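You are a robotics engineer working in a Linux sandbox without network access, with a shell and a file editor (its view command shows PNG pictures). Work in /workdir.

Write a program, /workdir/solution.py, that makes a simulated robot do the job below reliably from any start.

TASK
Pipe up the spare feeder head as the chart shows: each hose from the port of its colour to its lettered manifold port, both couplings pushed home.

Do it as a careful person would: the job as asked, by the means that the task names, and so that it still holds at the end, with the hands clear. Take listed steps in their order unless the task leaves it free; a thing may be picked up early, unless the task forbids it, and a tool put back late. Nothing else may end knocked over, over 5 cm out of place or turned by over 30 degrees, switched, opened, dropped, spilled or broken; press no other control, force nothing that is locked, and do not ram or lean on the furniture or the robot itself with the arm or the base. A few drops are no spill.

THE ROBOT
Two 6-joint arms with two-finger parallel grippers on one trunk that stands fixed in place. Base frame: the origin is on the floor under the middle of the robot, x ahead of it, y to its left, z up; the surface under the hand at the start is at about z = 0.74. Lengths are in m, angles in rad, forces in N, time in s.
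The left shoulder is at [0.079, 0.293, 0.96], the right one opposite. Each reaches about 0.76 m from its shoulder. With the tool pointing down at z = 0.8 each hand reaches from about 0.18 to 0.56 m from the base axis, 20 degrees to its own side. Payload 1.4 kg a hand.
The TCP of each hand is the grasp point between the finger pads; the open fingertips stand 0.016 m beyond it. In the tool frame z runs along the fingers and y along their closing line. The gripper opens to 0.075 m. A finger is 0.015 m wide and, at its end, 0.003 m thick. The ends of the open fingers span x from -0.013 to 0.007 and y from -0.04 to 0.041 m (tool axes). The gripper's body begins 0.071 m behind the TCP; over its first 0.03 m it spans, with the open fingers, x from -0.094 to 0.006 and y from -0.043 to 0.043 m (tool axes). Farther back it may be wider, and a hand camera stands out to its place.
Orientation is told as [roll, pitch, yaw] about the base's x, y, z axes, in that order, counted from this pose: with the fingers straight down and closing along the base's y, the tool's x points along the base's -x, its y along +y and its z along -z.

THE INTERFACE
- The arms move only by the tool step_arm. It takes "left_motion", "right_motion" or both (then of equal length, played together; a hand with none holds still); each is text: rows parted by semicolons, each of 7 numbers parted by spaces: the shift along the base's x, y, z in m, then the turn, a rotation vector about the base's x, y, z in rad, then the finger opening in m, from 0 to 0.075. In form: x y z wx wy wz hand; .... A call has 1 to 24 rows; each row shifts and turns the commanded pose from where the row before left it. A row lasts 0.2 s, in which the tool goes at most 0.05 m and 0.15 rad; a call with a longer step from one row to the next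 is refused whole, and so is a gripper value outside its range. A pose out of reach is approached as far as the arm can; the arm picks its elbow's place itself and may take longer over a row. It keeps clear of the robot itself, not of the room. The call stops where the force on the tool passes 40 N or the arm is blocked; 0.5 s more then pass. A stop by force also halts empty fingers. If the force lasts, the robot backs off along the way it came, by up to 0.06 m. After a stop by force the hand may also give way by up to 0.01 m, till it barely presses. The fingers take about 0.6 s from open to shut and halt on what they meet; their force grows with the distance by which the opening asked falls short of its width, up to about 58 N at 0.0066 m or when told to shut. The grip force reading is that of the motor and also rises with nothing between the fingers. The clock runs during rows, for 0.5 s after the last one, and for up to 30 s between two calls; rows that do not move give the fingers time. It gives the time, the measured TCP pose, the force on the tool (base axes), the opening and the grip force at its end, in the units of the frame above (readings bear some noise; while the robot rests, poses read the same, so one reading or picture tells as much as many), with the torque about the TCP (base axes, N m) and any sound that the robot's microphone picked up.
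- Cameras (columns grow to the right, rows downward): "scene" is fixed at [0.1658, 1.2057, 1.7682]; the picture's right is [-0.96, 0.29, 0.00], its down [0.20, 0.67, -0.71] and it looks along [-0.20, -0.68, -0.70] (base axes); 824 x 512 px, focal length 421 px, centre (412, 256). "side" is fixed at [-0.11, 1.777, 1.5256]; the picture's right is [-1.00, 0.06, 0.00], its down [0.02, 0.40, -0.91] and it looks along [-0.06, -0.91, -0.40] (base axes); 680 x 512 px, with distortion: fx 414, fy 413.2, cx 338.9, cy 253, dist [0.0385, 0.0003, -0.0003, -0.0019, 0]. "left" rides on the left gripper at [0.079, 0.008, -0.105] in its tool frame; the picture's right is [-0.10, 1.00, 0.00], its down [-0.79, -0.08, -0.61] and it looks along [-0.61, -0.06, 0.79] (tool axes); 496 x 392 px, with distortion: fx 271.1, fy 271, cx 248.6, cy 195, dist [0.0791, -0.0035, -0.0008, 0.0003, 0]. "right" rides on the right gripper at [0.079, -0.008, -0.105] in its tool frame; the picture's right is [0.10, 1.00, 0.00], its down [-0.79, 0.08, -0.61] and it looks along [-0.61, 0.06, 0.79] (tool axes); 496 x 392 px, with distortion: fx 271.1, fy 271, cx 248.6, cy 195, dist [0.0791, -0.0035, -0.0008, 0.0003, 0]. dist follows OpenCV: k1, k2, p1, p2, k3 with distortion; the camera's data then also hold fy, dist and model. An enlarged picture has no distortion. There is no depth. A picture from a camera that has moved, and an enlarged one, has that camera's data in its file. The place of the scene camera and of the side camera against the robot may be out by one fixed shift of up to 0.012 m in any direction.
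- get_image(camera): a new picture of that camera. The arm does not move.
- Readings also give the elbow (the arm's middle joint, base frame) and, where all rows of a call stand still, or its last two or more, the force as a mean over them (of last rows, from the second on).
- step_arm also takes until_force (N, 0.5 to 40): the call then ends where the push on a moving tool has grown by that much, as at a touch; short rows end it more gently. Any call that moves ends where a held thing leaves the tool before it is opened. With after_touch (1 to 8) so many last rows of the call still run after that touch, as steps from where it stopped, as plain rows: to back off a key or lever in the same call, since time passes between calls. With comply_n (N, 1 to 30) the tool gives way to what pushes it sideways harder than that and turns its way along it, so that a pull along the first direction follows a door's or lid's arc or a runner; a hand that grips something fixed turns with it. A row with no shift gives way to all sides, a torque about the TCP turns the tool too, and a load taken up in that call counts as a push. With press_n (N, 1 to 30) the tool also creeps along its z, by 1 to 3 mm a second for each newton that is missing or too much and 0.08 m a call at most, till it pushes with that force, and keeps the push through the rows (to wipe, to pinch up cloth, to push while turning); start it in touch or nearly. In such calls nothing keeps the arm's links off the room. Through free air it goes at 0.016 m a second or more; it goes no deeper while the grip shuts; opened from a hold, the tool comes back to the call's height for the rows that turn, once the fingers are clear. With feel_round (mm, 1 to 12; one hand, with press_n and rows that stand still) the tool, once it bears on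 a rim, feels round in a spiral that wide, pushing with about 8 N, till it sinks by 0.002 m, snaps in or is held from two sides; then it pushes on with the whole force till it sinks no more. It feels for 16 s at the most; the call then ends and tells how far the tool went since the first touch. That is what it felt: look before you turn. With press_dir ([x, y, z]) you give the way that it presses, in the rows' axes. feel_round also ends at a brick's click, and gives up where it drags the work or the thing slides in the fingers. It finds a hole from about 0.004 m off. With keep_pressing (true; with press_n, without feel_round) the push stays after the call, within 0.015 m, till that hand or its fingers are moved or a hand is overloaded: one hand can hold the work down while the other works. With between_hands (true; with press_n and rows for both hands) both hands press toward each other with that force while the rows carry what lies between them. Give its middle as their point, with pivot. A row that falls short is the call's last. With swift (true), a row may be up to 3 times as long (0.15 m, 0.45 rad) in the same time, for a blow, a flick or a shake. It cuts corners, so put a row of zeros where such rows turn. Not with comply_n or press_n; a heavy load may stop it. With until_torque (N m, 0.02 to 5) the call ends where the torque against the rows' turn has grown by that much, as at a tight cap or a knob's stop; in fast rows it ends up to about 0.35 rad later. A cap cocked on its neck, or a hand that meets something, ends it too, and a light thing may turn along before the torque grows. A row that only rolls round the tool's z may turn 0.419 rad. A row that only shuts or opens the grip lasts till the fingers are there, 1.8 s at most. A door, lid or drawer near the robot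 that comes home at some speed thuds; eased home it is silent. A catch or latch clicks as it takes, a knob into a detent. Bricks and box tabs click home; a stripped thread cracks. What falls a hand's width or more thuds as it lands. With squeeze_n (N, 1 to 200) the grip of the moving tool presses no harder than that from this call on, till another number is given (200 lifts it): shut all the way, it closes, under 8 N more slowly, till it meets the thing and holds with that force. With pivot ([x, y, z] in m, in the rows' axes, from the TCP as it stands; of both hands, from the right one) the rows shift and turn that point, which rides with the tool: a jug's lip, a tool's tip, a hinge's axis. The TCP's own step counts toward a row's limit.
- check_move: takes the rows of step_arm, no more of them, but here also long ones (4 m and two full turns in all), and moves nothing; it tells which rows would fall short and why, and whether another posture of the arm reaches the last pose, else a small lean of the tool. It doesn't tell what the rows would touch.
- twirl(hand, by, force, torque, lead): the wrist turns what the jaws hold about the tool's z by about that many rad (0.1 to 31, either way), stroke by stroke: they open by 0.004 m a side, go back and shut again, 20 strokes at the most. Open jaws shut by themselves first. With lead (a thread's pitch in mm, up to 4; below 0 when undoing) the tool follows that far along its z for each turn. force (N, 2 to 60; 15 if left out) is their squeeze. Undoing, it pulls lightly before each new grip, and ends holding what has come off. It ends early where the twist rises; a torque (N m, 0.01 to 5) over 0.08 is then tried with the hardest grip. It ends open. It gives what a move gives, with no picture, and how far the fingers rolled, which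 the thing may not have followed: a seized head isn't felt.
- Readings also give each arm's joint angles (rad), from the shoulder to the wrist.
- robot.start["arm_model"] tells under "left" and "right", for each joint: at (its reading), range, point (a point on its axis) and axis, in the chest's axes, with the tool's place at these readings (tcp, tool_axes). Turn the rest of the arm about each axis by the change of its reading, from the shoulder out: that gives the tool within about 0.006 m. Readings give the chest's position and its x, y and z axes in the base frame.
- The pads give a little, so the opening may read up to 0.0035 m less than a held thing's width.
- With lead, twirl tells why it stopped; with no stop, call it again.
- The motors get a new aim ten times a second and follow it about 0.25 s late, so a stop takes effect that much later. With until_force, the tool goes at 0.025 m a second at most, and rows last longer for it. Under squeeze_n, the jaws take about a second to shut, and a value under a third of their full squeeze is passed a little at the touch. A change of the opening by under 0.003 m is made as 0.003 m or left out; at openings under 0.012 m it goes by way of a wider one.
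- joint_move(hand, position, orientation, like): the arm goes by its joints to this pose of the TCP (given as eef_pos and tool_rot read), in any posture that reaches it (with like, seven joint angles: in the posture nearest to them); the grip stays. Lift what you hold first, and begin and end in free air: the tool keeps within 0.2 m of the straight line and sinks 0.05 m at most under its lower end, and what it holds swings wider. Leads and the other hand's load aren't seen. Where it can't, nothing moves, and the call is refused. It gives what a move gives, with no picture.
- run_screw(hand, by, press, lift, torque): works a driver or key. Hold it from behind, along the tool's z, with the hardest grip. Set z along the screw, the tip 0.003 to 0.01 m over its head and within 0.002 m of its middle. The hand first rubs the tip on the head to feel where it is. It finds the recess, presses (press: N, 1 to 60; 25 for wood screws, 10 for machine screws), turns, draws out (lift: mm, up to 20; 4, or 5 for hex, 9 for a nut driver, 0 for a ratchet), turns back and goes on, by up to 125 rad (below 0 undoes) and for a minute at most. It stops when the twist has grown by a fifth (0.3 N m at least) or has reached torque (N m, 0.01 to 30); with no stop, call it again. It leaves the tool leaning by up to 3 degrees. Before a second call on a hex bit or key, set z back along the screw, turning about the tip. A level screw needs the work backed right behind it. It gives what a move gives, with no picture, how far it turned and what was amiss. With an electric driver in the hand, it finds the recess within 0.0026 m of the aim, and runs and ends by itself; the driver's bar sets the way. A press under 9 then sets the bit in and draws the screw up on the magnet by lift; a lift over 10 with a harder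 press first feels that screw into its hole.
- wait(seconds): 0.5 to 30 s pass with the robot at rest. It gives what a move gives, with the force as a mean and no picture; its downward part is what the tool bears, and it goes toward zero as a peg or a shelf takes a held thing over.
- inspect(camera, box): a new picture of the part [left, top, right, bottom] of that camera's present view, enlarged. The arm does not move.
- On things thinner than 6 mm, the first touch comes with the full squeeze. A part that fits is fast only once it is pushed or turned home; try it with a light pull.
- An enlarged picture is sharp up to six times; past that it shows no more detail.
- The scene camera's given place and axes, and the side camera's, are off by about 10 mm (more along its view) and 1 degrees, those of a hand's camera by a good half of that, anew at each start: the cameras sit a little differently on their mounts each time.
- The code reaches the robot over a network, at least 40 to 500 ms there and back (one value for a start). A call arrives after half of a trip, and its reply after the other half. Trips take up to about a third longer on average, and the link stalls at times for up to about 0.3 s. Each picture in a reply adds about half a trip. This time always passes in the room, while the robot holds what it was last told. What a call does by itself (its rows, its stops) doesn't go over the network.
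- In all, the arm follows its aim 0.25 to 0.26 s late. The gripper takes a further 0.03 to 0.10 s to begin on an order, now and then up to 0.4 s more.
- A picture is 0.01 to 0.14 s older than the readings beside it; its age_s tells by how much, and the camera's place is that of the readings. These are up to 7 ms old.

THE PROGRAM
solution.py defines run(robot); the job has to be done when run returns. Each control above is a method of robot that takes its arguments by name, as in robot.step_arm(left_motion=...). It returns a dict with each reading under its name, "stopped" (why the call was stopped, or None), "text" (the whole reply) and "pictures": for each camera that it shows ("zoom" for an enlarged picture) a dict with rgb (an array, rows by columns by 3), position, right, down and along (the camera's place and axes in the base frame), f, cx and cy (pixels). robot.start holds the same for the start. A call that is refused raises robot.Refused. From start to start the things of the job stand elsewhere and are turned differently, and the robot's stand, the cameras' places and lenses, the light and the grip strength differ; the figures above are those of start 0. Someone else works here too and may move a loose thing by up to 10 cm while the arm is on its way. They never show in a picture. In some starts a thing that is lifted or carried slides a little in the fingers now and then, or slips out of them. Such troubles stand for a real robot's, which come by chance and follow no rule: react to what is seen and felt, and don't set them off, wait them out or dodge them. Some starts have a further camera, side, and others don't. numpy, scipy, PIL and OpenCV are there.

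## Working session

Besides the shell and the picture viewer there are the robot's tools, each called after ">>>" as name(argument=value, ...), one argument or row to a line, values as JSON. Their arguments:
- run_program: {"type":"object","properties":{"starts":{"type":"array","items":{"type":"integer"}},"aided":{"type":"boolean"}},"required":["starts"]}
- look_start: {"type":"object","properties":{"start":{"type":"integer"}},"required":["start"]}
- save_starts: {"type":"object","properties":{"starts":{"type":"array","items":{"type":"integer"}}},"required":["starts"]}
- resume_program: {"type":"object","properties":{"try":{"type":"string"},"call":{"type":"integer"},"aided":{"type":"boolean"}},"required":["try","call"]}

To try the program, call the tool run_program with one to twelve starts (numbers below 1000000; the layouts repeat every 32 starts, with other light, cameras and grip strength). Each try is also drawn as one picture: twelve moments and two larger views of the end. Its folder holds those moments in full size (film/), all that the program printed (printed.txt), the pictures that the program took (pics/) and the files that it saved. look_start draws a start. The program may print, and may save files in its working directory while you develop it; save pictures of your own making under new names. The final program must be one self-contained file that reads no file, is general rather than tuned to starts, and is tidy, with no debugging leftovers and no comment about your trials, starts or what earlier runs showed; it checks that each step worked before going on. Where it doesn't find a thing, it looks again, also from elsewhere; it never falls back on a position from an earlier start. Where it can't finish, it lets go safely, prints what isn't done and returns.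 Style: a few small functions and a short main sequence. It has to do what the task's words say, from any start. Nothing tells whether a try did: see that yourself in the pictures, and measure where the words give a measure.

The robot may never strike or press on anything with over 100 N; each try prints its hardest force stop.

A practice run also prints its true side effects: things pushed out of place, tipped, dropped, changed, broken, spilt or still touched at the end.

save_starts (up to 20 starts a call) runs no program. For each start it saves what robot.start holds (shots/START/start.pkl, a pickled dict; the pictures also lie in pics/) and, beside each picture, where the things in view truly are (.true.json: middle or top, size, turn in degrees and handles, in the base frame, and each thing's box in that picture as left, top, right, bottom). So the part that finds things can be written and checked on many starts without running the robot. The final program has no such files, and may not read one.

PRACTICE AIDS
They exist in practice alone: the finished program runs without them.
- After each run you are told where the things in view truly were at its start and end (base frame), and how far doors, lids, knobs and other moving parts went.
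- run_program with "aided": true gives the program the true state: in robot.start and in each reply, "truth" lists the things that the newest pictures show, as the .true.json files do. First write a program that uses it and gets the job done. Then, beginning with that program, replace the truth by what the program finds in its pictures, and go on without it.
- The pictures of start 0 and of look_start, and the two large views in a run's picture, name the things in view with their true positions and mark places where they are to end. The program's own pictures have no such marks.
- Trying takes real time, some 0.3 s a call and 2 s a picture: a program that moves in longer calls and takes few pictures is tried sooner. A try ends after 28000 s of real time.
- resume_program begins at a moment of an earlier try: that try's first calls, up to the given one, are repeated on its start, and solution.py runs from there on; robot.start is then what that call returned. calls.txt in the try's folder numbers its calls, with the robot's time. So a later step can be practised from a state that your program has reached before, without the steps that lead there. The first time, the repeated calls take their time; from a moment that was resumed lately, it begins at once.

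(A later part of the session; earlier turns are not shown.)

```bash
cd /workdir && cat src/p2_head.py && cat sm.py
```

```text
# ---------------------------------------------------------------- colours

# Hue in degrees and saturation of each colour, after dividing by the bench's own colour.
HUES = {"red": (0, 1.1), "yellow": (43, 0.72), "green": (136, 0.52), "blue": (-133, 0.7)}


def light_and_chroma(image):
    light = image.mean(axis=-1) + 0.03
    red, green, blue = np.moveaxis(image, -1, 0) / light
    return light, (2 * red - green - blue) / 6 ** 0.5 + 1j * (green - blue) / 2 ** 0.5


def share(colour, image, ground=1.0):
    """How much of this colour each pixel holds, from 0 to 1. In the image the bench is (1, 1, 1)."""
    light, chroma = light_and_chroma(image)
    if colour == "white":
        return np.float32(np.clip((light / ground - 1.1) / 0.35, 0, 1) * np.clip((0.3 - abs(chroma)) / 0.12, 0, 1))
    hue, full = HUES[colour]
    chroma = chroma * np.exp(-1j * np.radians(hue))
    return np.float32(np.clip(1.4 * (chroma.real - 1.8 * abs(chroma.imag)) / full - 0.1, 0, 1))


def bench_colour(shot):
    """The colour of the bare bench in this picture: its known tint, as bright as it shows here."""
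    pixels = shot.rgb[:len(shot.rgb) // 2:3, ::3].reshape(-1, 3) / shot.arm.tint
    light = pixels.mean(axis=1)
    plain = np.linalg.norm(pixels - light[:, None], axis=1) < 0.055 * light
    return np.float32(shot.arm.tint * np.median(light[plain] if plain.mean() > 0.05 else light))


# ---------------------------------------------------------------- the head, and calibration on it

# The head's frame has its origin in the middle manifold port, x into the ports and y to the left.
PORT_Y = np.array([185, 140, 90, 45, 0, -45, -90, -140, -185, -230]) / 1000
PORT_HEIGHT = 0.040
MANIFOLD = [2, 3, 4, 5, 6]
COLOURED = [0, 1, 7, 8, 9]
FACE_STEP = 0.0005


def ports(head):
    return place(head, np.outer(PORT_Y, LEFT))


def disc(radius):
    """A round kernel with a soft edge; the radius is in pixels."""
    span = np.arange(-15, 16)
    return np.clip(radius + 0.5 - np.hypot(*np.meshgrid(span, span)), 0, 1).astype(np.float32)


def holes(shot, head, ys, zs):
    """Pixels of the dark, round holes that show in this part of the head's face."""
    light = shot.sample(place(head, grid(zs, ys)[..., ::-1])).max(axis=2)
    core, rim = disc(0.0046 / FACE_STEP), disc(0.007 / FACE_STEP)
    match = cv2.filter2D(light, -1, (rim - core) / (rim - core).sum() - core / core.sum())
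    soft = cv2.GaussianBlur(light, (0, 0), 1.5)
    peaks = (match == cv2.dilate(match, np.ones((21, 21)))) & (match > 4)
    circle = about(UP, np.arange(0, 360, 15))[:, :2, 0].T / FACE_STEP
    found = []
    for row, col in np.argwhere(peaks[20:-20, 20:-20]) + 20:
        inner, outer = (soft[tuple(np.rint(circle * radius + [[row], [col]]).astype(int))] for radius in (0.002, 0.009))
        if outer.min() > 1.45 * inner.max() + 4 and outer.max() < 1.6 * outer.min():
            fine = [(a - c) / (2 * (a - 2 * b + c)) * FACE_STEP
                    for a, b, c in (match[row - 1:row + 2, col], match[row, col - 1:col + 2])]
            found.append(shot.pixels(place(head, [0, ys[col] + fine[1], zs[row] + fine[0]])))
    return found


def ring_colours(shot, spots, radius):
    """The colour on a circle round each of these points of the head's face."""
    return np.median(shot.sample(spots[:, None] + radius * about(AHEAD, np.arange(0, 360, 15)) @ UP), axis=1)


def match_row(shot, pixels):
    """Match holes to the row of ports: a score, the head's pose, and the pixel of each port that shows."""
    spots = shot.on_level(pixels, BENCH + PORT_HEIGHT)
    ring, beyond = ring_colours(shot, spots, 0.013), ring_colours(shot, spots, 0.0175)
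    ringed = np.linalg.norm(ring - beyond, axis=1) > 0.12 * np.linalg.norm(beyond, axis=1)
    unlike = np.isin(np.arange(len(PORT_Y)), MANIFOLD)[:, None] == ringed
    spots = spots[:, 0] + 1j * spots[:, 1]
    one, other, left, right = np.int32(combinations(*[range(len(spots))] * 2, *[range(len(PORT_Y))] * 2)).T
    along = (spots[one] - spots[other]) / np.maximum(PORT_Y[left] - PORT_Y[right], 1e-9)
    middle = spots[one] - along * PORT_Y[left]
    gaps = abs((middle[:, None] + along[:, None] * PORT_Y)[..., None] - spots) + unlike
    scores = np.exp(-(gaps.min(axis=2) / 0.005) ** 2).sum(axis=1) * (abs(abs(along) - 1) < 0.12) * (along.imag > 0.8)
    best = scores.argmax()
    head = frame([middle[best].real, middle[best].imag, BENCH + PORT_HEIGHT], turn(UP * np.angle(along[best] / 1j)))
    return scores[best], head, {i: pixels[gap.argmin()] for i, gap in enumerate(gaps[best]) if gap.min() < 0.007}


def search_head(shot):
    """Look for the row of ports anywhere in a picture whose camera may be well askew."""
    pixels, matches, askew = [], [(0, None, {})], copy(shot)
    for ahead in (0.14, 0.18, 0.22, 0.27, 0.33):
        wall = frame([shot.eye[0] + ahead, shot.eye[1], BENCH + PORT_HEIGHT])
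        for pixel in holes(shot, wall, np.arange(-0.36, 0.36, FACE_STEP), np.arange(-0.09, 0.08, FACE_STEP)):
            if all(np.linalg.norm(pixel - other) > 8 for other in pixels):
                pixels.append(pixel)
    for error in combinations(range(-12, 13, 4), range(-12, 13, 4), [0]) if pixels else []:
        askew.pose = frame(shot.eye, turn(np.radians(error)) @ shot.pose[:3, :3])
        matches.append(match_row(askew, np.array(pixels)))
    _, head, seen = max(matches, key=lambda match: match[0])
    return (head, seen) if len(seen) >= 5 and 0 < len(set(seen) & set(MANIFOLD)) < len(seen) else (None, {})


def ports_near(shot, head, within):
    """The pixel of each port that shows within this distance of where it is expected."""
    span = np.arange(-within - 0.011, within + 0.011, FACE_STEP)
    found = {index: holes(shot, head, span + y, span) for index, y in enumerate(PORT_Y)}
    return {index: pixels[0] for index, pixels in found.items() if len(pixels) == 1}


# The corners of the open fingertips that stand out farthest in the hand's picture, in tool axes.
TIP_CORNERS = np.array([[0.0065, -0.0391, 0.0148], [0.0065, 0.0391, 0.0148]])


def fingertip_pixels(opened, shut):
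    """The two open fingertips, from two pictures of the same place; None if they don't stand out."""
    ratio = np.divide(*(cv2.GaussianBlur(shot.rgb.max(axis=2) + 1, (0, 0), 0.8) for shot in (opened, shut)))
    ratio /= np.median(ratio)
    cover = np.clip((0.95 - ratio) / (0.95 - np.percentile(ratio, 3)), 0, 1)
    _, labels, sizes, _ = cv2.connectedComponentsWithStats(
        cv2.morphologyEx(np.uint8(cover > 0.45), cv2.MORPH_OPEN, np.ones((3, 3))))
    tips = []
    for label in 1 + np.argsort(sizes[1:, cv2.CC_STAT_AREA])[-2:]:
        rows, cols = np.nonzero(labels == label)
        top = max(rows.min(), 3)
        col = cols[rows < top + 4].mean()
        tips.append([col, top + 2.5 - cover[top - 3:top + 3, int(col):int(col) + 2].mean(axis=1).sum()])
    tips, expected = np.array(sorted(tips)), opened.pixels(place(opened.tool_read, TIP_CORNERS), opened.read)
    return tips if len(tips) == 2 and np.abs(tips - expected).max() < 0.2 * opened.focal[0] else None


def whitening(shot, points):
    """Weighs the misses of these points' pixels, given that each joint has a little play."""
    _, pivots, axes = shot.arm.chain(shot.joints)
    base = shot.pixels(points)
    slopes = np.array([(shot.pixels(points - 1e-4 * np.cross(axis, points - pivot)) - base).ravel() / 1e-4
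                       for pivot, axis in zip(pivots, axes)])
    slopes *= np.radians([0.1, 0.1, 0.1, 0.15, 0.2, 0.15])[:, None]
    return np.linalg.inv(np.linalg.cholesky(slopes.T @ slopes + np.eye(base.size) * (0.001 * shot.focal[0]) ** 2))


class Calibration:
    """Fits the head's pose, and each arm's joint offsets and camera mount, to what was seen."""
    SPREAD = np.r_[np.radians([1, 1, 1, 2.5, 2.5, 2.5]), 0.005, 0.005, 0.009, np.radians([0.5, 0.5, 0.5, 0.3])]
    # Views of the ports: y along the head, distance, yaw, tilt, roll.
    VIEWS = {"left": [(0.08, 0.22, 0, 35, 0), (0, 0.28, 0, 35, 45), (-0.1, 0.28, -25, 35, -50), (-0.15, 0.22, 0, 33, 0),
                      (0.1, 0.26, -35, 20, 0), (0, 0.3, 0, 25, 0), (0.1, 0.25, 0, 30, -40), (-0.1, 0.25, -30, 30, 20)],
             "right": [(-0.12, 0.24, 0, 33, 0), (-0.12, 0.29, 10, 25, 0), (-0.14, 0.27, 10, 35, 45),
                       (-0.14, 0.27, 10, 35, -45), (-0.17, 0.24, 40, 25, 0), (-0.06, 0.26, 25, 35, 0),
                       (-0.17, 0.22, 0, 25, 0), (-0.1, 0.28, 30, 30, 30)]}

    def __init__(self, arms):
        self.arms, self.head = arms, None
        self.sightings, self.tips = [], []

    def misfit(self, values):
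        self.head = frame(values[:3], turn(UP * values[3]))
        errors = values[4:].reshape(len(self.arms), -1)
        for arm, error in zip(self.arms, errors):
            arm.offsets, arm.mount, arm.play_angle = error[:6], error[6:12], error[12]
        misses = [(errors / self.SPREAD).ravel(), [(values[2] - BENCH - PORT_HEIGHT) / 0.0004]]
        for shot, indices, pixels, weight in self.sightings:
            shot.update()
            misses.append(weight @ (shot.pixels(ports(self.head)[indices]) - pixels).ravel())
        for shot, pixels in self.tips:
            miss = shot.pixels(place(shot.tool_read, TIP_CORNERS), shot.read @ nudge(shot.arm.mount)) - pixels
            misses.append(miss.ravel() / shot.focal[0] / 0.001)
        return np.concatenate(misses)

    def fit(self):
        start = np.r_[self.head[:3, 3], change(frame(), self.head)[5],
                      np.ravel([np.r_[arm.offsets, arm.mount, arm.play_angle] for arm in self.arms])]
        self.misfit(least_squares(self.misfit, start, x_scale=0.01, max_nfev=12).x)

    def add(self, shot, seen):
        """Take in the ports seen in a picture, but for those that don't fit. False if too few do."""
        while len(seen) >= 4:
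            indices, pixels = list(seen), np.array(list(seen.values()))
            self.sightings.append((shot, indices, pixels, whitening(shot, ports(self.head)[indices])))
            self.fit()
            misses = np.linalg.norm(shot.pixels(ports(self.head)[indices]) - pixels, axis=1)
            dbg('sighting', shot.arm.side, indices, misses.max().round(1))
            if misses.max() < 5:
                return True
            self.sightings.pop()
            del seen[indices[misses.argmax()]]
        self.fit()
        return False

    def sight_fingertips(self, arm):
        """Find the fingertips in the hand's picture, and the bench's tint behind them."""
        for y in (0.09, 0.0, 0.18):
            arm.grip = WIDE
            arm.travel(frame([0.30, y + 0.06 * arm.sign, 0.87], FINGERS_DOWN))
            opened = arm.look([115, 50, 385, 215])
            arm.set_grip(0.0)
            tips = fingertip_pixels(opened, arm.look([115, 50, 385, 215]))
            if tips is not None:
                self.tips.append((opened, tips))
                colour = np.median(opened.rgb.reshape(-1, 3), axis=0)
                arm.tint = colour / colour.mean()
                return
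        raise Failure("the %s camera doesn't show the fingertips" % arm.side)

    def find_head(self, arm):
        for y, tilt in ((0.19, 25), (0.05, 25), (0.33, 25), (0.15, 40), (-0.1, 30)):
            arm.travel(frame([0.32, y, 0.95], hand_axes(0, tilt)))
            shot = arm.look()
            self.head, seen = search_head(shot)
            if seen and self.add(shot, seen):
                return
        raise Failure("the feeder head wasn't found")

    def sight_ports(self, arm):
        good = 0
        for y, *view in self.VIEWS[arm.side]:
            arm.travel(view_of(place(self.head, LEFT * y), *view))
            shot = arm.look()
            good += self.add(shot, ports_near(shot, self.head, 0.015) if good > 1 else search_head(shot)[1])
            if good == 5:
                break
        if good < 3:
            raise Failure("the %s camera doesn't show the ports" % arm.side)

    def coloured_ports(self):
        """The port of each colour."""
        rings = {index: [] for index in COLOURED}
        for shot, indices, *_ in self.sightings:
            for index, ring in zip(indices, ring_colours(shot, ports(self.head)[indices], 0.012) / bench_colour(shot)):
                rings.get(index, []).append(ring)
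        rings = np.array([np.median(ring or [np.ones(3)], axis=0) for ring in rings.values()])
        found = {colour: COLOURED[share(colour, rings).argmax()] for colour in HUES if share(colour, rings).max() > 0.3}
        rest = set(COLOURED) - set(found.values())
        if len(rest) > 1:
            raise Failure("the ports' colours can't be told apart")
        return {**found, "white": rest.pop()}


def chart_rows(shot, head):
    """The colours of the chart's bars from row A down to row E; None if they don't all show."""
    sheet = head @ frame([0.33, 0, 0.09], about(LEFT, -55) @ FINGERS_DOWN)
    image = shot.sample(place(sheet, grid(np.arange(-0.2, 0.2, 0.001), np.arange(0.3, -0.3, -0.001)))) / bench_colour(shot)
    light, chroma = light_and_chroma(image)
    paper = cv2.morphologyEx(np.uint8((light > 1.3) & (abs(chroma) < 0.3)), cv2.MORPH_CLOSE, np.ones((30, 1)))
    starts = {}
    for colour in HUES:
        bars = cv2.morphologyEx(np.uint8(share(colour, image) * paper > 0.4), cv2.MORPH_OPEN, np.ones((3, 25)))
        count, labels, sizes, _ = cv2.connectedComponentsWithStats(bars)
        if count < 2:
            return None
        rows, cols = np.nonzero(labels == 1 + sizes[1:, cv2.CC_STAT_AREA].argmax())
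        starts[colour] = np.array([rows[cols < cols.min() + 5].mean(), cols.min()])
    order = sorted(starts, key=lambda colour: starts[colour][0])
    steps = np.diff([starts[colour][0] for colour in order])
    row, col = np.int32(2 * starts[order[0]] - starts[order[1]])
    letter_above = np.mean(light[row - 8:row + 8, col - 22:col - 6] < 0.9) > 0.5
    order.insert(steps.argmax() + 1 if steps.max() > 1.5 * steps.min() else 0 if letter_above else 4, "white")
    dbg('chart', starts, letter_above)
    return order if np.ptp([col for _, col in starts.values()]) < 0.8 * steps.sum() else None


def read_chart(arm, head):
    """The manifold port of each colour."""
    for yaw, tilt in ((0, 42), (-15, 42), (15, 50)):
        arm.travel(view_of(place(head, [0.3, 0, 0.03]), 0.47, yaw, tilt))
        order = chart_rows(arm.look(), head)
        if order:
            return dict(zip(order, MANIFOLD))
    raise Failure("the chart can't be read")

"""one-line-per-colour event summary"""
import sys,re,glob
for d in sorted(glob.glob('runs/%s_start*'%sys.argv[1]),key=lambda d:int(d.split('start')[1])):
    if len(sys.argv)>2 and d.split('start')[1] not in sys.argv[2:]: continue
    out='';col=None;last=''
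    for l in open(d+'/dbg.txt'):
        m=re.match(r'\[(\d+)\] (\w+)(.*)',l)
        if not m: continue
        n,k,r=m.groups()
        if k=='find':
            c=r.split()[0]
            if c!=col: out+='\n  %s@%s '%(c[0].upper(),n);col=c
            m=re.search(r' ([LR]) c\S+ s0\.(\d+)',r)
            out+=' '+('?' if not m else 'P' if 'PLUG' in r else m[1].lower()+str(int(m[2])))
        elif k=='close' and 'None' in r: out+='~'
        elif k=='bad': out+='x'
        elif k=='sight': out+='.'
        elif k=='push' and 'True' in r: out+='*'
        elif k=='set': out+='v' if 'True' in r[:12] else 'V'
        elif k=='unplugged': out+=' U'
        elif k=='secured':
            if col!='s': out+='\n  S@%s '%n;col='s'
            out+=r.split()[0]+('' if 'True' in r else '!')
        elif k=='real': out+='  end@%s%s'%(n,r)
    print(d[5:],out)
```

```bash
cd /workdir && python sm.py 028 && cat t29.py && python t29.py 028 ok | head -60
```

```text
028_start0 
  R@53  l54v P.v P.* P.*
  W@145  r25v P.v r54~ l90v r54v P.* l72~ ? ? ? Uv P.* P.*
  Y@329  r144v l54v l108v l25v P.* P......v P..*
  B@529  l72v l54x l90v P.* Pv P.*
  G@638  l25v l72v l54v P.  end@700 5295 cpu 137
028_start1 
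  R@51  P.* P.*
  W@109  r25v l90v P.v r25v P.* l72~ P~ P~ P.v P.*
  Y@262  r72v P.v P.* P.*
  B@360  l72~ l90v P.* P~ l72v P.*
  G@454  l54v P.* P.*
  S@532 01234567!89
  R@595  ? ? l72V ? l72v P.*
  S@659 0123456!  end@700 4140 cpu 102
028_start3 
  R@51  l270v P.* ? ? ? UV ? ? l108~ l90x l198v P.....v P.v l54v P.* ? ? ? Uv P.* ? ? ? Uv P.*
  W@356  r25v P.v P..* ? ? ? Uv P.* ? l54~ ? P~ ? ? l54v ? ? P..*
  Y@553  l144v l54v P.v P.v P..* P..  end@700 4892 cpu 132
028_start7 
  R@51  l72v P.* P~ P.*
  W@127  r54v P.v P.v P.* l72v ? P.*
  Y@257  l252v P.* P.*
  B@326  l54v P.* P.*
  G@398  l90v P.* P.*
  S@474 0123456789  end@538 3531 cpu 81
028_start8 
  R@51  P.* P.*
  W@109  r25v P.v P.* P..v P....*
  Y@265  r162v P.v P.v P.v P..v P~ P.* P.v l54v P.v l54v l54v Uv P..V
  B@522  l72v P.* l54v P.v P.*
  G@620  l72v P.* P.v P.v P  end@700 4749 cpu 134
028_start14 
  R@51  P.* P.*
  W@106  r72v l72v P.v P.* l54v P.*
  Y@224  P.* P..*
  B@291  l72v P.* P..*
  G@371  P.* P~ ? ? P.v P.v P.v P.*
  S@486 012!3456789
  R@549  ? l54x l54x l54x l54v P.v Uv P.v P.v P.v l90v P  end@700 4599 cpu 120
028_start15 
  R@53  l144v P..* l72v P.*
  W@147  r90v l54v P.v P.v P.v P..* P.v P......v P......v P......v Px Uv P.* P......v
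  Y@645  ? r72v P.v P  end@700 4572 cpu 128
028_start18 
  R@53  l90v Pv P.* P.*
  W@140  r25v P.v P.v P.* P.*
  Y@257  r25v P.v P.v P.v P.* l72x P.v ? l54v l54v l72v UV ? P.v P.v P.*
  B@516  l72v l54v P.v P.v P.* P.*
  G@647  P.* P.v P  end@700 4936 cpu 139
028_start19 
  R@53  l90v P.* P.*
  W@125  r90v Pv P.* P.*
  Y@214  l90v P.v l90v l54v P.v P.* P...*
  B@386  P.* ? ? P~ ? ? l54v ? ? P~ ? ? l54~ ? ? ? UV l54v P.v P.* P.*
  G@570  l25v P.* l72v ? P.*
  S@658 0123456  end@700 4432 cpu 124
028_start22 
  R@51  l144v P.* P.*
  W@119  r72v l72v l72v l108x P.v P.v P.* P~ l72x P.v P~ P~ Uv P.*
  Y@319  r25v P.* P.*
  B@389  P.* P.v P..*
  G@472  l72v P.* P.v P.*
  S@563 012346789
  W@621  l72~ l54v l54v P.v P.v Uv P.  end@700 4520 cpu 119
028_start26 
  R@51  P.v P.* P..*
  W@138  l72v P.* P..*
  Y@218  l198v Px l54v l25v l54x l72v P.* P.*
  B@353  l72V P.* P.v P.*
  G@438  l108v P.* P.*
  S@516 0123456789  end@580 3944 cpu 90
028_start30 
  R@53  P.* ? ? ? UV ? l90v P.* P.*
  W@166  Pv P.* P.*
  Y@236  r54v P.* P.v P.v P.v P.v P.v UV ? P.v P.* P.*
  B@438  l72v P.* l54v P.*
  G@519  P.* P.*
  S@580 0123456789  end@644 3978 cpu 100
import re,glob,sys,numpy as np
for d in sorted(glob.glob('runs/%s_start*'%sys.argv[1])):
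    face=0.517 if d.endswith('26') else 0.467;tr=None
    for l in open(d+'/dbg.txt'):
        m=re.match(r'\[(\d+)\] (\w+)(.*)',l)
        if not m: continue
        n,k,r=m.groups()
        if k=='sight': h=np.array(re.search(r'\[(.*)\]',r)[1].split(),float)
        if k=='at':
            a=re.findall(r'\[([^\]]*)\]',r); tip=np.array(a[1].split(),float); t=re.search(r'\((\S+) (\S+) (\S+)',r)
            e=tip[0]-(float(t[1])-face+0.014)*1000 if t else 0
            tr=['%s:%s y%.2f e%+.0f z%.0f x%.0f p%.0f|'%(d.split('start')[1],n,float(t[2]) if t else 0,e,float(t[3])*1000-780 if t else 0,h[0],h[4])]
        if k=='push' and tr:
            tr.append('%s:%.0f'%(r.split()[0],float(re.search(r'depth (\S+)',r)[1])-e));ok='True' in r
        if k=='eased' and tr:
            if (not ok) if len(sys.argv)<3 else ok: print(*tr,'*' if ok else '')
            tr=None
0:103 y0.03 e-1 z0 x-0 p-0| 0:-1 0:2 0:2 3:3 6:5 9:8 9:9 12:9 15:10 19:14 *
0:129 y0.26 e-3 z-1 x1 p-1| 0:-0 0:2 0:2 3:3 6:4 9:8 9:9 12:9 15:10 19:14 *
0:236 y0.13 e-2 z0 x2 p-0| 0:1 0:1 3:3 6:4 6:5 9:8 9:9 12:9 15:10 19:10 23:14 *
0:287 y0.13 e-1 z-1 x5 p-0| 0:-0 0:0 3:2 3:3 6:4 9:7 9:8 12:9 15:9 19:13 *
0:313 y0.31 e-4 z-1 x5 p0| 0:1 3:2 6:3 6:5 6:5 9:7 9:8 12:9 15:10 19:14 *
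0:403 y0.22 e-4 z0 x5 p-0| 0:2 3:4 3:4 6:5 9:5 12:8 12:9 15:10 19:14 *
0:515 y0.36 e-5 z-1 x6 p-1| 0:1 3:3 6:5 6:7 6:8 9:9 12:10 15:10 19:14 *
0:583 y0.17 e-2 z-2 x2 p1| 0:1 0:1 3:2 6:4 6:5 9:8 9:9 12:9 15:10 19:10 23:14 *
0:622 y-0.06 e-2 z0 x3 p-0| 0:1 0:2 3:4 3:4 6:6 9:9 9:10 12:10 15:11 19:15 *
1:65 y0.03 e-2 z-1 x-0 p1| 0:1 0:2 3:3 6:5 6:5 9:9 9:9 12:10 15:10 19:10 23:14 *
1:92 y0.26 e-0 z0 x2 p-0| 0:-1 0:1 0:2 3:3 6:5 6:7 6:8 9:9 12:10 15:10 19:15 *
1:190 y0.13 e-2 z0 x4 p-2| 0:2 3:2 6:4 6:4 9:8 9:9 12:9 15:10 19:10 23:14 *
1:243 y0.31 e+0 z-1 x2 p-0| 0:-1 0:0 0:1 3:1 6:3 6:5 6:5 9:7 9:8 12:9 15:9 19:12 19:14 *
1:316 y0.22 e-1 z2 x5 p-1| 0:-1 3:1 3:2 6:4 6:5 6:8 6:8 9:9 12:9 15:10 19:10 23:14 *
1:345 y0.36 e+1 z0 x-2 p-1| 0:-2 3:2 3:3 6:4 9:7 9:8 12:9 15:10 19:10 23:14 *
1:397 y0.17 e-0 z-1 x7 p0| 0:-1 0:1 0:1 3:2 6:4 6:5 9:7 9:8 12:9 15:9 19:14 *
1:439 y-0.06 e-2 z-1 x0 p1| 0:2 0:2 3:4 6:5 9:9 9:9 12:10 15:11 19:11 23:15 *
1:484 y0.08 e-1 z-1 x3 p0| 0:1 0:1 3:3 3:3 6:4 9:5 12:8 12:9 15:9 19:10 23:14 *
1:512 y-0.01 e-2 z-3 x2 p0| 0:-0 0:1 3:2 6:4 6:5 9:8 9:9 12:10 15:10 19:14 *
1:637 y0.03 e-1 z1 x-0 p-0| 0:-0 0:1 0:2 3:4 3:4 6:4 9:7 9:8 12:9 15:9 19:9 23:14 *
14:65 y0.26 e-2 z0 x0 p0| 0:2 0:2 3:4 3:4 6:5 9:8 9:9 12:10 15:10 19:14 *
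14:91 y0.03 e-2 z-1 x2 p0| 0:0 3:3 3:3 6:4 9:8 9:8 12:9 15:10 19:14 *
14:170 y0.13 e-2 z-1 x5 p-8| 0:-1 0:2 0:3 3:4 6:5 9:7 9:9 9:9 12:10 15:10 19:14 *
14:208 y0.31 e-2 z0 x3 p-0| 0:0 3:2 3:2 6:4 6:4 9:8 9:9 9:9 12:10 15:10 19:14 *
14:241 y0.22 e-2 z-1 x6 p-1| 0:-0 0:1 0:2 3:2 6:3 9:7 9:8 12:9 15:10 19:14 *
14:277 y0.36 e-1 z1 x3 p-1| 0:0 3:2 3:4 6:4 9:7 9:8 12:9 15:9 19:14 *
14:321 y0.17 e-1 z-1 x-0 p0| 0:-2 3:2 3:4 6:5 9:8 9:9 12:9 15:10 19:14 *
14:357 y-0.06 e-3 z0 x4 p-0| 0:0 3:3 3:3 6:4 9:8 9:9 12:10 15:10 19:14 *
14:387 y0.08 e-1 z-2 x-0 p-0| 0:-0 3:2 3:3 6:4 9:7 9:8 12:9 15:9 19:14 *
14:466 y-0.01 e-3 z-2 x5 p-0| 0:1 0:2 0:3 3:4 6:5 9:8 9:9 12:9 15:10 19:14 *
15:93 y0.26 e-7 z0 x6 p-0| 0:2 3:4 3:4 6:5 9:8 9:9 12:10 15:10 19:15 *
15:130 y0.03 e-1 z0 x1 p1| 0:0 0:2 3:4 3:4 6:5 9:8 9:9 12:10 15:10 19:11 23:14 *
15:265 y0.13 e-4 z0 x6 p0| 0:2 3:4 6:5 6:5 9:8 9:9 12:9 15:10 19:14 *
15:552 y0.13 e-3 z1 x0 p1| 0:2 3:3 6:4 9:5 12:8 12:9 15:9 19:10 23:14 *
18:97 y0.26 e-1 z-1 x5 p3| 0:1 0:2 3:3 6:5 6:5 9:7 9:8 12:9 15:9 19:14 *
18:123 y0.03 e-0 z-2 x0 p1| 0:-1 0:0 3:2 3:3 6:4 9:8 9:9 12:9 15:10 19:10 23:14 *
18:213 y0.13 e-1 z-1 x4 p-1| 0:-1 0:1 0:2 3:3 6:4 9:7 9:8 12:9 15:10 19:10 23:14 *
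18:241 y0.31 e-1 z-1 x2 p-2| 0:-0 0:1 3:3 6:3 9:7 9:8 12:9 15:9 19:10 23:14 *
18:353 y0.36 e-1 z-1 x7 p-1| 0:-1 0:1 0:2 3:3 3:3 6:4 9:6 9:8 9:9 12:9 15:9 19:10 23:13 *
18:500 y0.36 e-2 z-1 x6 p-15| 0:1 0:1 3:2 6:4 6:5 6:7 6:8 9:8 12:9 15:11 15:12 *
18:604 y0.17 e-1 z-2 x2 p-2| 0:-1 3:3 3:4 6:7 6:8 9:9 12:9 15:10 19:14 *
18:630 y-0.06 e-2 z-1 x6 p-0| 0:0 0:0 3:3 3:4 6:5 9:8 9:10 12:10 15:11 19:11 23:15 *
18:663 y0.08 e-1 z0 x3 p-1| 0:1 0:1 3:3 3:3 6:4 9:6 9:8 12:9 15:10 19:10 23:14 *
19:81 y0.26 e-0 z0 x2 p1| 0:-1 0:1 0:2 3:3 3:4 6:4 9:7 9:9 12:9 15:10 19:10 23:14 *
19:109 y0.03 e-1 z-1 x5 p7| 0:0 3:2 3:3 6:4 9:7 9:8 12:9 15:10 19:10 23:14 *
19:171 y0.13 e-2 z-2 x4 p-0| 0:0 3:3 3:4 3:4 6:5 9:8 9:9 12:10 15:10 19:11 23:14 *
19:199 y0.31 e-0 z1 x3 p-1| 0:-1 0:1 3:2 6:2 9:5 9:8 9:9 12:9 15:9 19:14 *
19:321 y0.22 e+0 z1 x2 p2| 0:-2 3:1 3:3 3:4 6:5 9:8 9:9 12:9 15:10 19:14 *
19:369 y0.36 e+1 z-2 x-1 p-0| 0:-2 0:0 0:0 3:0 6:3 6:4 9:7 9:8 12:9 15:10 19:10 23:14 *
19:401 y0.17 e-1 z-2 x7 p0| 0:0 0:2 3:3 3:4 6:5 9:8 9:9 12:9 15:10 19:14 *
19:530 y0.17 e-1 z-1 x7 p-0| 0:-0 0:0 3:3 3:3 6:4 9:7 9:8 12:9 15:10 19:14 *
19:556 y-0.06 e-1 z2 x5 p-13| 0:0 3:1 6:3 6:4 9:5 12:8 12:9 15:10 19:14 *
19:599 y0.08 e-2 z-1 x1 p-0| 0:-1 0:1 3:3 3:4 6:4 9:9 9:9 12:10 15:10 19:14 *
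19:639 y-0.01 e-2 z-2 x6 p-3| 0:2 0:2 3:3 6:5 9:8 9:9 12:9 15:10 19:14 *
22:79 y0.26 e-3 z0 x5 p1| 0:1 3:2 6:3 9:5 12:8 12:9 15:10 19:14 *
22:103 y0.03 e-3 z-1 x4 p-0| 0:1 3:4 3:4 6:5 9:8 9:9 12:10 15:10 19:11 23:15 *
22:228 y0.31 e-4 z1 x7 p1| 0:2 3:4 6:4 9:8 9:8 12:10 15:10 19:14 *
22:303 y0.31 e-3 z-1 x1 p-0| 0:1 3:3 3:3 6:4 9:7 9:8 12:9 15:9 19:10 23:13 *
22:350 y0.22 e-3 z-1 x5 p0| 0:1 3:3 3:4 6:5 9:8 9:9 12:9 15:10 19:11 23:14 *
22:376 y0.36 e-4 z-1 x4 p0| 0:1 3:2 6:3 9:8 9:9 12:10 15:10 19:14 *Exception ignored on flushing sys.stdout:
BrokenPipeError: [Errno 32] Broken pipe
```

```bash
cd /workdir && python t29.py 028 | head -70; cat t35.py; cat t31.py
```

```text
0:428 y0.36 e-7 z-6 x6 p-16| 0:-0 3:-0 6:-0 9:0 
0:438 y0.35 e-4 z-3 x3 p-16| 0:-4 3:-1 3:0 6:-0 9:0 
0:449 y0.35 e-6 z-7 x5 p-17| 0:-2 3:-0 3:0 6:-0 9:0 
0:460 y0.35 e-6 z-4 x4 p-17| 0:-2 0:-1 3:-1 6:-1 9:-1 
0:471 y0.35 e-5 z-1 x4 p-16| 0:-3 3:-0 3:-0 6:-0 9:-0 
0:482 y0.35 e-5 z-7 x3 p-16| 0:-2 3:0 3:0 6:0 9:0 
0:505 y0.36 e-5 z-2 x6 p-1| 0:0 3:0 6:0 9:0 
14:267 y0.36 e-1 z1 x3 p-0| 0:-0 3:1 6:1 9:2 
14:346 y-0.06 e-3 z-2 x3 p-0| 0:1 0:1 3:1 6:1 9:1 
15:83 y0.26 e-6 z-4 x6 p-0| 0:0 3:0 6:0 9:0 
15:255 y0.13 e-4 z0 x6 p0| 0:2 3:3 6:4 9:5 
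15:305 y0.31 e-7 z-1 x4 p1| 0:0 3:0 6:1 9:4 
15:315 y0.31 e-7 z-1 x4 p2| 0:1 3:1 6:2 9:4 
15:325 y0.31 e-8 z-5 x4 p2| 0:0 3:0 6:0 9:0 
15:335 y0.31 e-7 z-1 x3 p2| 0:0 3:0 6:0 9:1 
15:345 y0.31 e-7 z0 x4 p2| 0:2 3:3 6:4 9:8 
15:355 y0.31 e-8 z-8 x4 p2| 0:-0 3:0 6:1 9:1 
15:377 y0.31 e-7 z-1 x3 p0| 0:0 3:-0 6:0 9:1 
15:387 y0.31 e-8 z0 x4 p0| 0:2 3:3 6:5 9:8 
15:397 y0.31 e-7 z-5 x4 p1| 0:-0 3:0 6:0 9:-0 
15:407 y0.31 e-7 z-1 x4 p1| 0:0 3:0 6:0 9:0 
15:417 y0.31 e-8 z0 x4 p1| 0:2 3:4 6:5 9:8 
15:427 y0.31 e-8 z-7 x4 p1| 0:-0 3:-0 6:0 9:1 
15:449 y0.31 e-7 z-1 x4 p1| 0:1 3:2 6:4 6:5 9:8 9:9 12:10 
15:462 y0.31 e-8 z-1 x4 p1| 0:1 3:2 6:4 6:8 6:9 9:9 12:10 
15:475 y0.31 e-7 z-5 x4 p1| 0:-0 3:0 6:0 9:0 
15:485 y0.31 e-7 z-2 x4 p1| 0:-0 3:0 6:0 9:1 
15:495 y0.31 e-7 z0 x4 p1| 0:2 3:3 6:4 9:8 
15:505 y0.31 e-7 z-7 x4 p1| 0:0 3:0 6:0 9:0 
15:578 y0.31 e-6 z-1 x4 p2| 0:1 3:1 6:3 6:4 9:8 9:8 12:9 
15:591 y0.31 e-8 z0 x5 p2| 0:2 3:4 3:4 6:5 9:8 
15:602 y0.31 e-7 z-6 x4 p3| 0:-0 3:-0 6:0 9:0 
15:612 y0.31 e-6 z-1 x4 p3| 0:0 3:0 6:0 9:1 
15:622 y0.31 e-7 z0 x4 p3| 0:2 3:3 6:5 9:8 9:9 12:9 
15:634 y0.31 e-7 z-7 x4 p3| 0:0 3:0 6:0 9:0 
19:347 y0.35 e-0 z1 x0 p-1| 0:-0 0:-0 3:-0 6:-0 9:-0 
19:358 y0.35 e-1 z1 x0 p-1| 0:-1 0:0 3:0 6:0 9:0 
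22:446 y-0.06 e-2 z-1 x4 p0| 0:0 0:1 3:1 6:1 9:1 
26:113 y0.36 e-5 z0 x-0 p-1| 0:2 3:4 3:4 6:5 9:5 
26:194 y0.41 e-4 z-2 x2 p-0| 0:0 3:1 6:1 9:3 
3:154 y0.04 e-6 z0 x-2 p4| 0:1 3:1 6:1 9:1 
3:164 y0.04 e-7 z0 x-1 p4| 0:1 3:2 6:2 9:2 
3:174 y0.03 e-4 z-1 x-5 p-7| 0:1 3:1 6:1 9:1 
3:184 y0.04 e-6 z-3 x-3 p-3| 0:2 3:2 6:2 9:2 
3:408 y0.29 e-39 z33 x1 p0| 0:35 3:35 6:37 6:38 9:40 
3:520 y0.13 e+1 z-1 x-1 p-12| 0:-2 0:1 0:1 3:2 6:2 9:3 12:3 15:3 19:4 23:5 27:-1 
3:645 y0.22 e-4 z-2 x7 p0| 0:0 3:0 6:0 9:0 
3:681 y0.36 e-6 z0 x2 p-0| 0:2 3:4 6:5 9:7 9:8 12:9 
8:188 y0.31 e-2 z0 x5 p-2| 0:0 3:2 3:3 6:3 9:4 12:8 12:9 15:9 19:9 23:9 27:1 
8:219 y0.31 e-5 z0 x-1 p-1| 0:2 3:4 6:4 9:5 
8:229 y0.31 e-5 z1 x-1 p-0| 0:2 3:2 6:3 9:4 
8:239 y0.31 e-5 z-3 x-2 p0| 0:0 3:0 6:0 9:0 
8:359 y0.36 e-6 z-1 x7 p-0| 0:1 3:1 6:2 9:4 
8:492 y0.36 e-6 z-2 x1 p-0| 0:0 3:0 6:0 9:1 
8:502 y0.36 e-5 z0 x0 p1| 0:2 3:4 3:4 6:5 9:8 9:9 12:10 15:10 19:10 23:11 27:7 
import re,glob,numpy as np
np.set_printoptions(linewidth=200,suppress=True,precision=1)
for d in sorted(glob.glob('runs/028_start*')):
    out=[];first=False
    for l in open(d+'/dbg.txt'):
        m=re.match(r'\[(\d+)\] (\w+)(.*)',l)
        if not m: continue
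        n,k,r=m.groups()
        if k=='close' and 'None' not in r: h=np.radians(float(re.search(r' h(\S+)',r)[1]));D=[]
        if k=='down': D.append(np.array(re.search(r'\[(.*?)\]',r)[1].split(),float))
        if k=='picked': first=True
        if k=='sight' and first:
            first=False;H=np.array(re.search(r'\[(.*)\]',r)[1].split(),float)
            out.append('%.0f/%.0f>%.0f%s'%(D[0][2],D[-1][0]*np.cos(h)+D[-1][1]*np.sin(h),H[0],'P' if H[4]<-10 else ''))
    print(d.split('start')[1],*out)
import lg,glob,sys,numpy as np,re
for d in sorted(glob.glob('runs/%s_start*'%sys.argv[1])):
    st,L=lg.load(d[5:]);prev=st
    if d.endswith('start0'): print(st['arm_model']['left']['range'])
    for i,(n,k,r) in enumerate(L):
        if 'left_eef_pos' not in r: continue
        for side in('left','right'):
            if side+'_motion' in k:
                rows=np.array([x.split() for x in k[side+'_motion'].split(';')],float)
                miss=np.array(r[side+'_eef_pos'])-prev[side+'_eef_pos']-rows[:,:3].sum(0)
                if np.linalg.norm(miss)>0.015 and not r['stopped'] and np.abs(r[side+'_force']).max()<7 and np.abs(prev[side+'_force']).max()<7:
                    t=re.sub(r'\s+',' ',r['text']); m=re.search(r'[^.]*(short|reach|clear)[^.]*',t)
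                    print(d.split('start')[1],i+1,side[0],len(rows),miss.round(3),np.round(r[side+'_eef_pos'],2),np.round(r[side+'_joint angles'],2)[[0,1,3,4,5,6]],m[0][:110] if m else '')
        prev=r
```

```bash
cd /workdir && python t35.py; grep -h " down " runs/028_start{0,1,7,15}/dbg.txt | head -50
```

```text
0 5/1>8 0/-0>-0 1/-1>1 5/1>9 2/-1>2 3/0>5 1/2>5 3/1>5 1/-0>6P 1/0>6 4/0>2 3/-1>3 -0/-0>-2
1 1/-0>-0 -0/0>2 4/1>7 3/-0>4 2/8>10 0/-0>2 6/1>7 4/0>5 5/-0>-2 4/2>7 2/-1>0 5/2>3 5/1>2 1/1>-0
14 -1/-1>0 0/1>2 -1/-1>10 2/1>5 -0/1>3 6/0>6 -1/1>3 -1/1>-0 2/-1>3 2/0>-0 5/2>2 3/1>7 8/8>10 4/1>5 1/4>1P 6/-0>8 5/2>10 5/0>8
15 2/0>6 -0/0>1 6/1>9 3/1>9 5/0>9 3/0>6 4/8>-4 0/-1>4 -0/1>3 0/1>4 -1/-0>0 1/-0>4 8/-0>11
18 3/1>5 3/-1>0 8/1>10 8/2>7 4/1>4 3/2>2 9/1>7 7/1>7 7/0>7 5/1>7 6/3>8 2/1>13 8/0>8 5/1>6P 6/1>-1P 7/1>8 2/0>2 5/1>6 6/1>3 10/11>8
19 2/-2>2 2/0>5 1/1>4 2/1>3 8/-0>9 6/1>8 3/-1>2 0/1>0 6/0>7 9/0>8 7/0>7 3/1>5P 2/-1>1 5/1>6
22 3/0>5 0/1>4 1/0>-3P 2/-1>8 1/0>7 1/-1>6 1/0>1 3/0>5 2/-0>4 2/1>3 7/12>5 1/0>4 2/0>5 3/6>8 1/-1>2 1/1>9 2/0>8 2/-2>6
26 4/-0>7 -0/2>1 -0/1>-0 0/0>2 1/0>2 0/-1>3 0/1>4 0/0>1 6/11>6 0/-1>3 4/1>6 3/-0>-0
3 -1/1>-0 -1/0>-2 -1/-1>-0P -0/1>2 -2/1>1 -0/2>3 8/2>11 -1/-0>1 -1/-0>1 0/0>-1P 8/1>11 6/1>11 4/-1>7 -1/0>2
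30 2/-0>2 1/0>2 2/0>4 1/1>1 1/-0>3 1/-0>5 1/1>8 1/1>9 2/0>7 2/1>7 1/1>8 1/-0>8 1/0>3 0/1>6 1/1>-0 1/1>2 2/1>3 1/0>0
7 -1/-0>1 1/-0>-0 8/-1>9 5/-1>9 3/-1>5 -0/1>-0 3/1>6 -1/0>3 -0/0>0 3/-1>4 -0/1>-0 6/1>5
8 4/-1>-1 -0/1>-1 7/-1>9 4/0>6 2/9>5 -1/0>-1 7/0>10 7/-0>9 4/0>9 3/1>7 -1/0>0 -0/3>9 -0/0>-0P -1/1>1 0/1>4 3/1>9 2/1>6 0/0>0 4/0>10 5/0>9
[58] down [-0.5 -0.7  3.2 -0.1  0.4 -0.1] [-2.2 -0.1  0.8] True
[64] set down True 0.0048 None (0.405 -0.159 8 h-37 t90) (0.340 -0.227 13 h-50 t90)
[73] down [ 0.5 -0.4  5.4  0.1  0.1 -0. ] [0.1 1.  2.2] True
[74] down [ 0.3 -0.5  5.5  0.1  0.1 -0.1] [-0.2 -1.5  2.5] True
[85] set down True 0.016 None (0.448 0.439 8 h3 t90) (0.382 0.283 15 h-31 t91)
[94] down [-0.6 -0.4  0.2 -0.3 -0.  -0.1] [-1.7  0.7  3.4] True
[123] down [-0.7 -0.1  0.9 -0.   0.  -0.4] [-0.2 -0.2  1.6] True
[150] down [ 1.  -0.3 -4.9 -0.2 -0.3 -0.2] [-0.1 -0.1 -0.1] False
[155] set down True 0.016 None (0.476 -0.124 9 h-21 t87) (0.335 -0.230 16 h-61 t90)
[166] down [-0.5 -0.6  5.4 -0.1  0.2 -0.2] [-1.   0.9  1.2] True
[167] down [-0.6 -1.5  5.5 -0.2  0.4 -0.6] [-0.4  2.1  0.4] True
[179] set down True 0.016 None (0.553 -0.035 54 h-3 t76) (0.326 -0.154 13 h-61 t91)
[196] down [-0.6 -0.9  1.9 -0.2  0.1 -0.3] [-0.1  0.1  2.5] True
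[201] set down True 0.0044 None (0.500 -0.192 9 h146 t90) (0.455 -0.081 9 h-179 t90)
[212] down [ 0.2  0.4 -2.5 -0.4 -0.2 -0.1] [-0.2  0.1  2.4] True
[217] set down True 0.0048 None (0.381 -0.025 14 h164 t90) (0.415 0.112 9 h-172 t91)
[227] down [-0.8  0.8  2.2  0.1  0.  -0.1] [-1.1  0.2  3. ] True
[268] set down True 0.016 None (0.387 -0.112 11 h165 t72) (0.418 0.071 39 h-152 t99)
[277] down [ 0.2 -0.5  3.3 -0.2 -0.   0.2] [0.3 0.1 2.8] True
[307] down [ 3.1 -0.3  0.9  0.3 -0.6  0. ] [0.1 0.3 2.3] True
[334] down [-0.  -0.  -4.1  0.1  0.1 -0.2] [-1.3  0.1  1.8] True
[339] set down True 0.0048 None (0.387 -0.233 8 h-122 t90) (0.300 -0.215 9 h-141 t88)
[350] down [-0.2 -0.7  5.  -0.1  0.1 -0.1] [ 2.3 -1.2  1.8] True
[351] down [-0.5 -1.2  5.  -0.1  0.1 -0. ] [ 0.9 -1.3  1.7] True
[356] set down True 0.005 None (0.466 -0.158 8 h-99 t90) (0.444 -0.138 13 h-66 t86)
[365] down [ 0.1 -1.3  3.5  0.1 -0.1 -0.2] [-0.3  1.3  2. ] True
[370] set down True 0.0048 None (0.357 -0.138 8 h-162 t90) (0.346 -0.096 9 h-156 t90)
[379] down [-0.  -0.2  3.9 -0.  -0.2  0. ] [ 0.2 -0.5  2.1] True
[385] set down True 0.016 None (0.418 0.054 15 h-62 t62) (0.332 -0.044 14 h-61 t92)
[394] down [-0.5 -0.8  2.9 -0.4  0.1 -0.2] [0.4 0.9 2.3] True
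[422] down [-0.2 -0.3  0.8  0.4  0.1  0.1] [-0.6 -0.3  1.9] True
[490] set down True 0.0162 None (0.396 0.374 30 h36 t74) (0.467 0.218 40 h-1 t90)
[499] down [-0.   0.4  1.4  0.   0.2  0.1] [-0.2 -1.9  3.3] True
[534] down [ 0.8 -0.8  1.4 -0.1  0.  -0.1] [-0.7  1.3  2. ] True
[540] set down True 0.0046 None (0.427 0.337 8 h-33 t90) (0.411 0.300 28 h-18 t110)
[549] down [-0.3  0.3  0.4 -0.1 -0.   0.2] [0.2 0.3 3.4] True
[559] down [ 0.3  0.5  0.9 -0.   0.   0.2] [-1.5  0.6  2.5] True
[565] set down True 0.005 None (0.405 -0.169 8 h-76 t90) (0.327 -0.184 31 h-80 t94)
[574] down [-0.4 -0.5  4.  -0.2 -0.1  0.1] [0.9 0.8 1.1] True
[604] down [ 0.7  0.9  5.7  0.5 -0.8  0. ] [-0.3  0.4  2.2] True
[607] set down True 0.0158 None (0.467 0.173 40 h0 t90) (0.316 -0.032 9 h-73 t90)
[616] down [-0.6  0.4  2.7 -0.2  0.1  0. ] [ 0.5 -0.1  2.1] True
[643] down [ 0.9 -0.8  0.1 -0.3  0.  -0.3] [-1.1  0.5  2.7] True
[649] set down True 0.016 None (0.553 -0.076 57 h-5 t77) (0.329 -0.225 13 h-44 t91)
[658] down [-0.5 -0.   4.2 -0.1  0.4 -0.3] [-0.5 -0.1  3.3] True
[659] down [-0.9 -0.3  4.5 -0.   0.4 -0.3] [-0.2  0.6  2.4] True
[665] set down True 0.005 None (0.432 0.382 8 h-13 t90) (0.413 0.307 25 h-7 t107)
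[674] down [ 0.1 -0.6  0.1  0.1 -0.  -0.2] [ 0.6 -1.1  2.7] True
[679] set down True 0.0053 None (0.450 0.454 14 h-15 t85) (0.420 0.270 26 h-41 t90)
[688] down [-0.1 -0.  -0.1 -0.  -0.2 -0.1] [-0.1 -0.9  3.4] True
```

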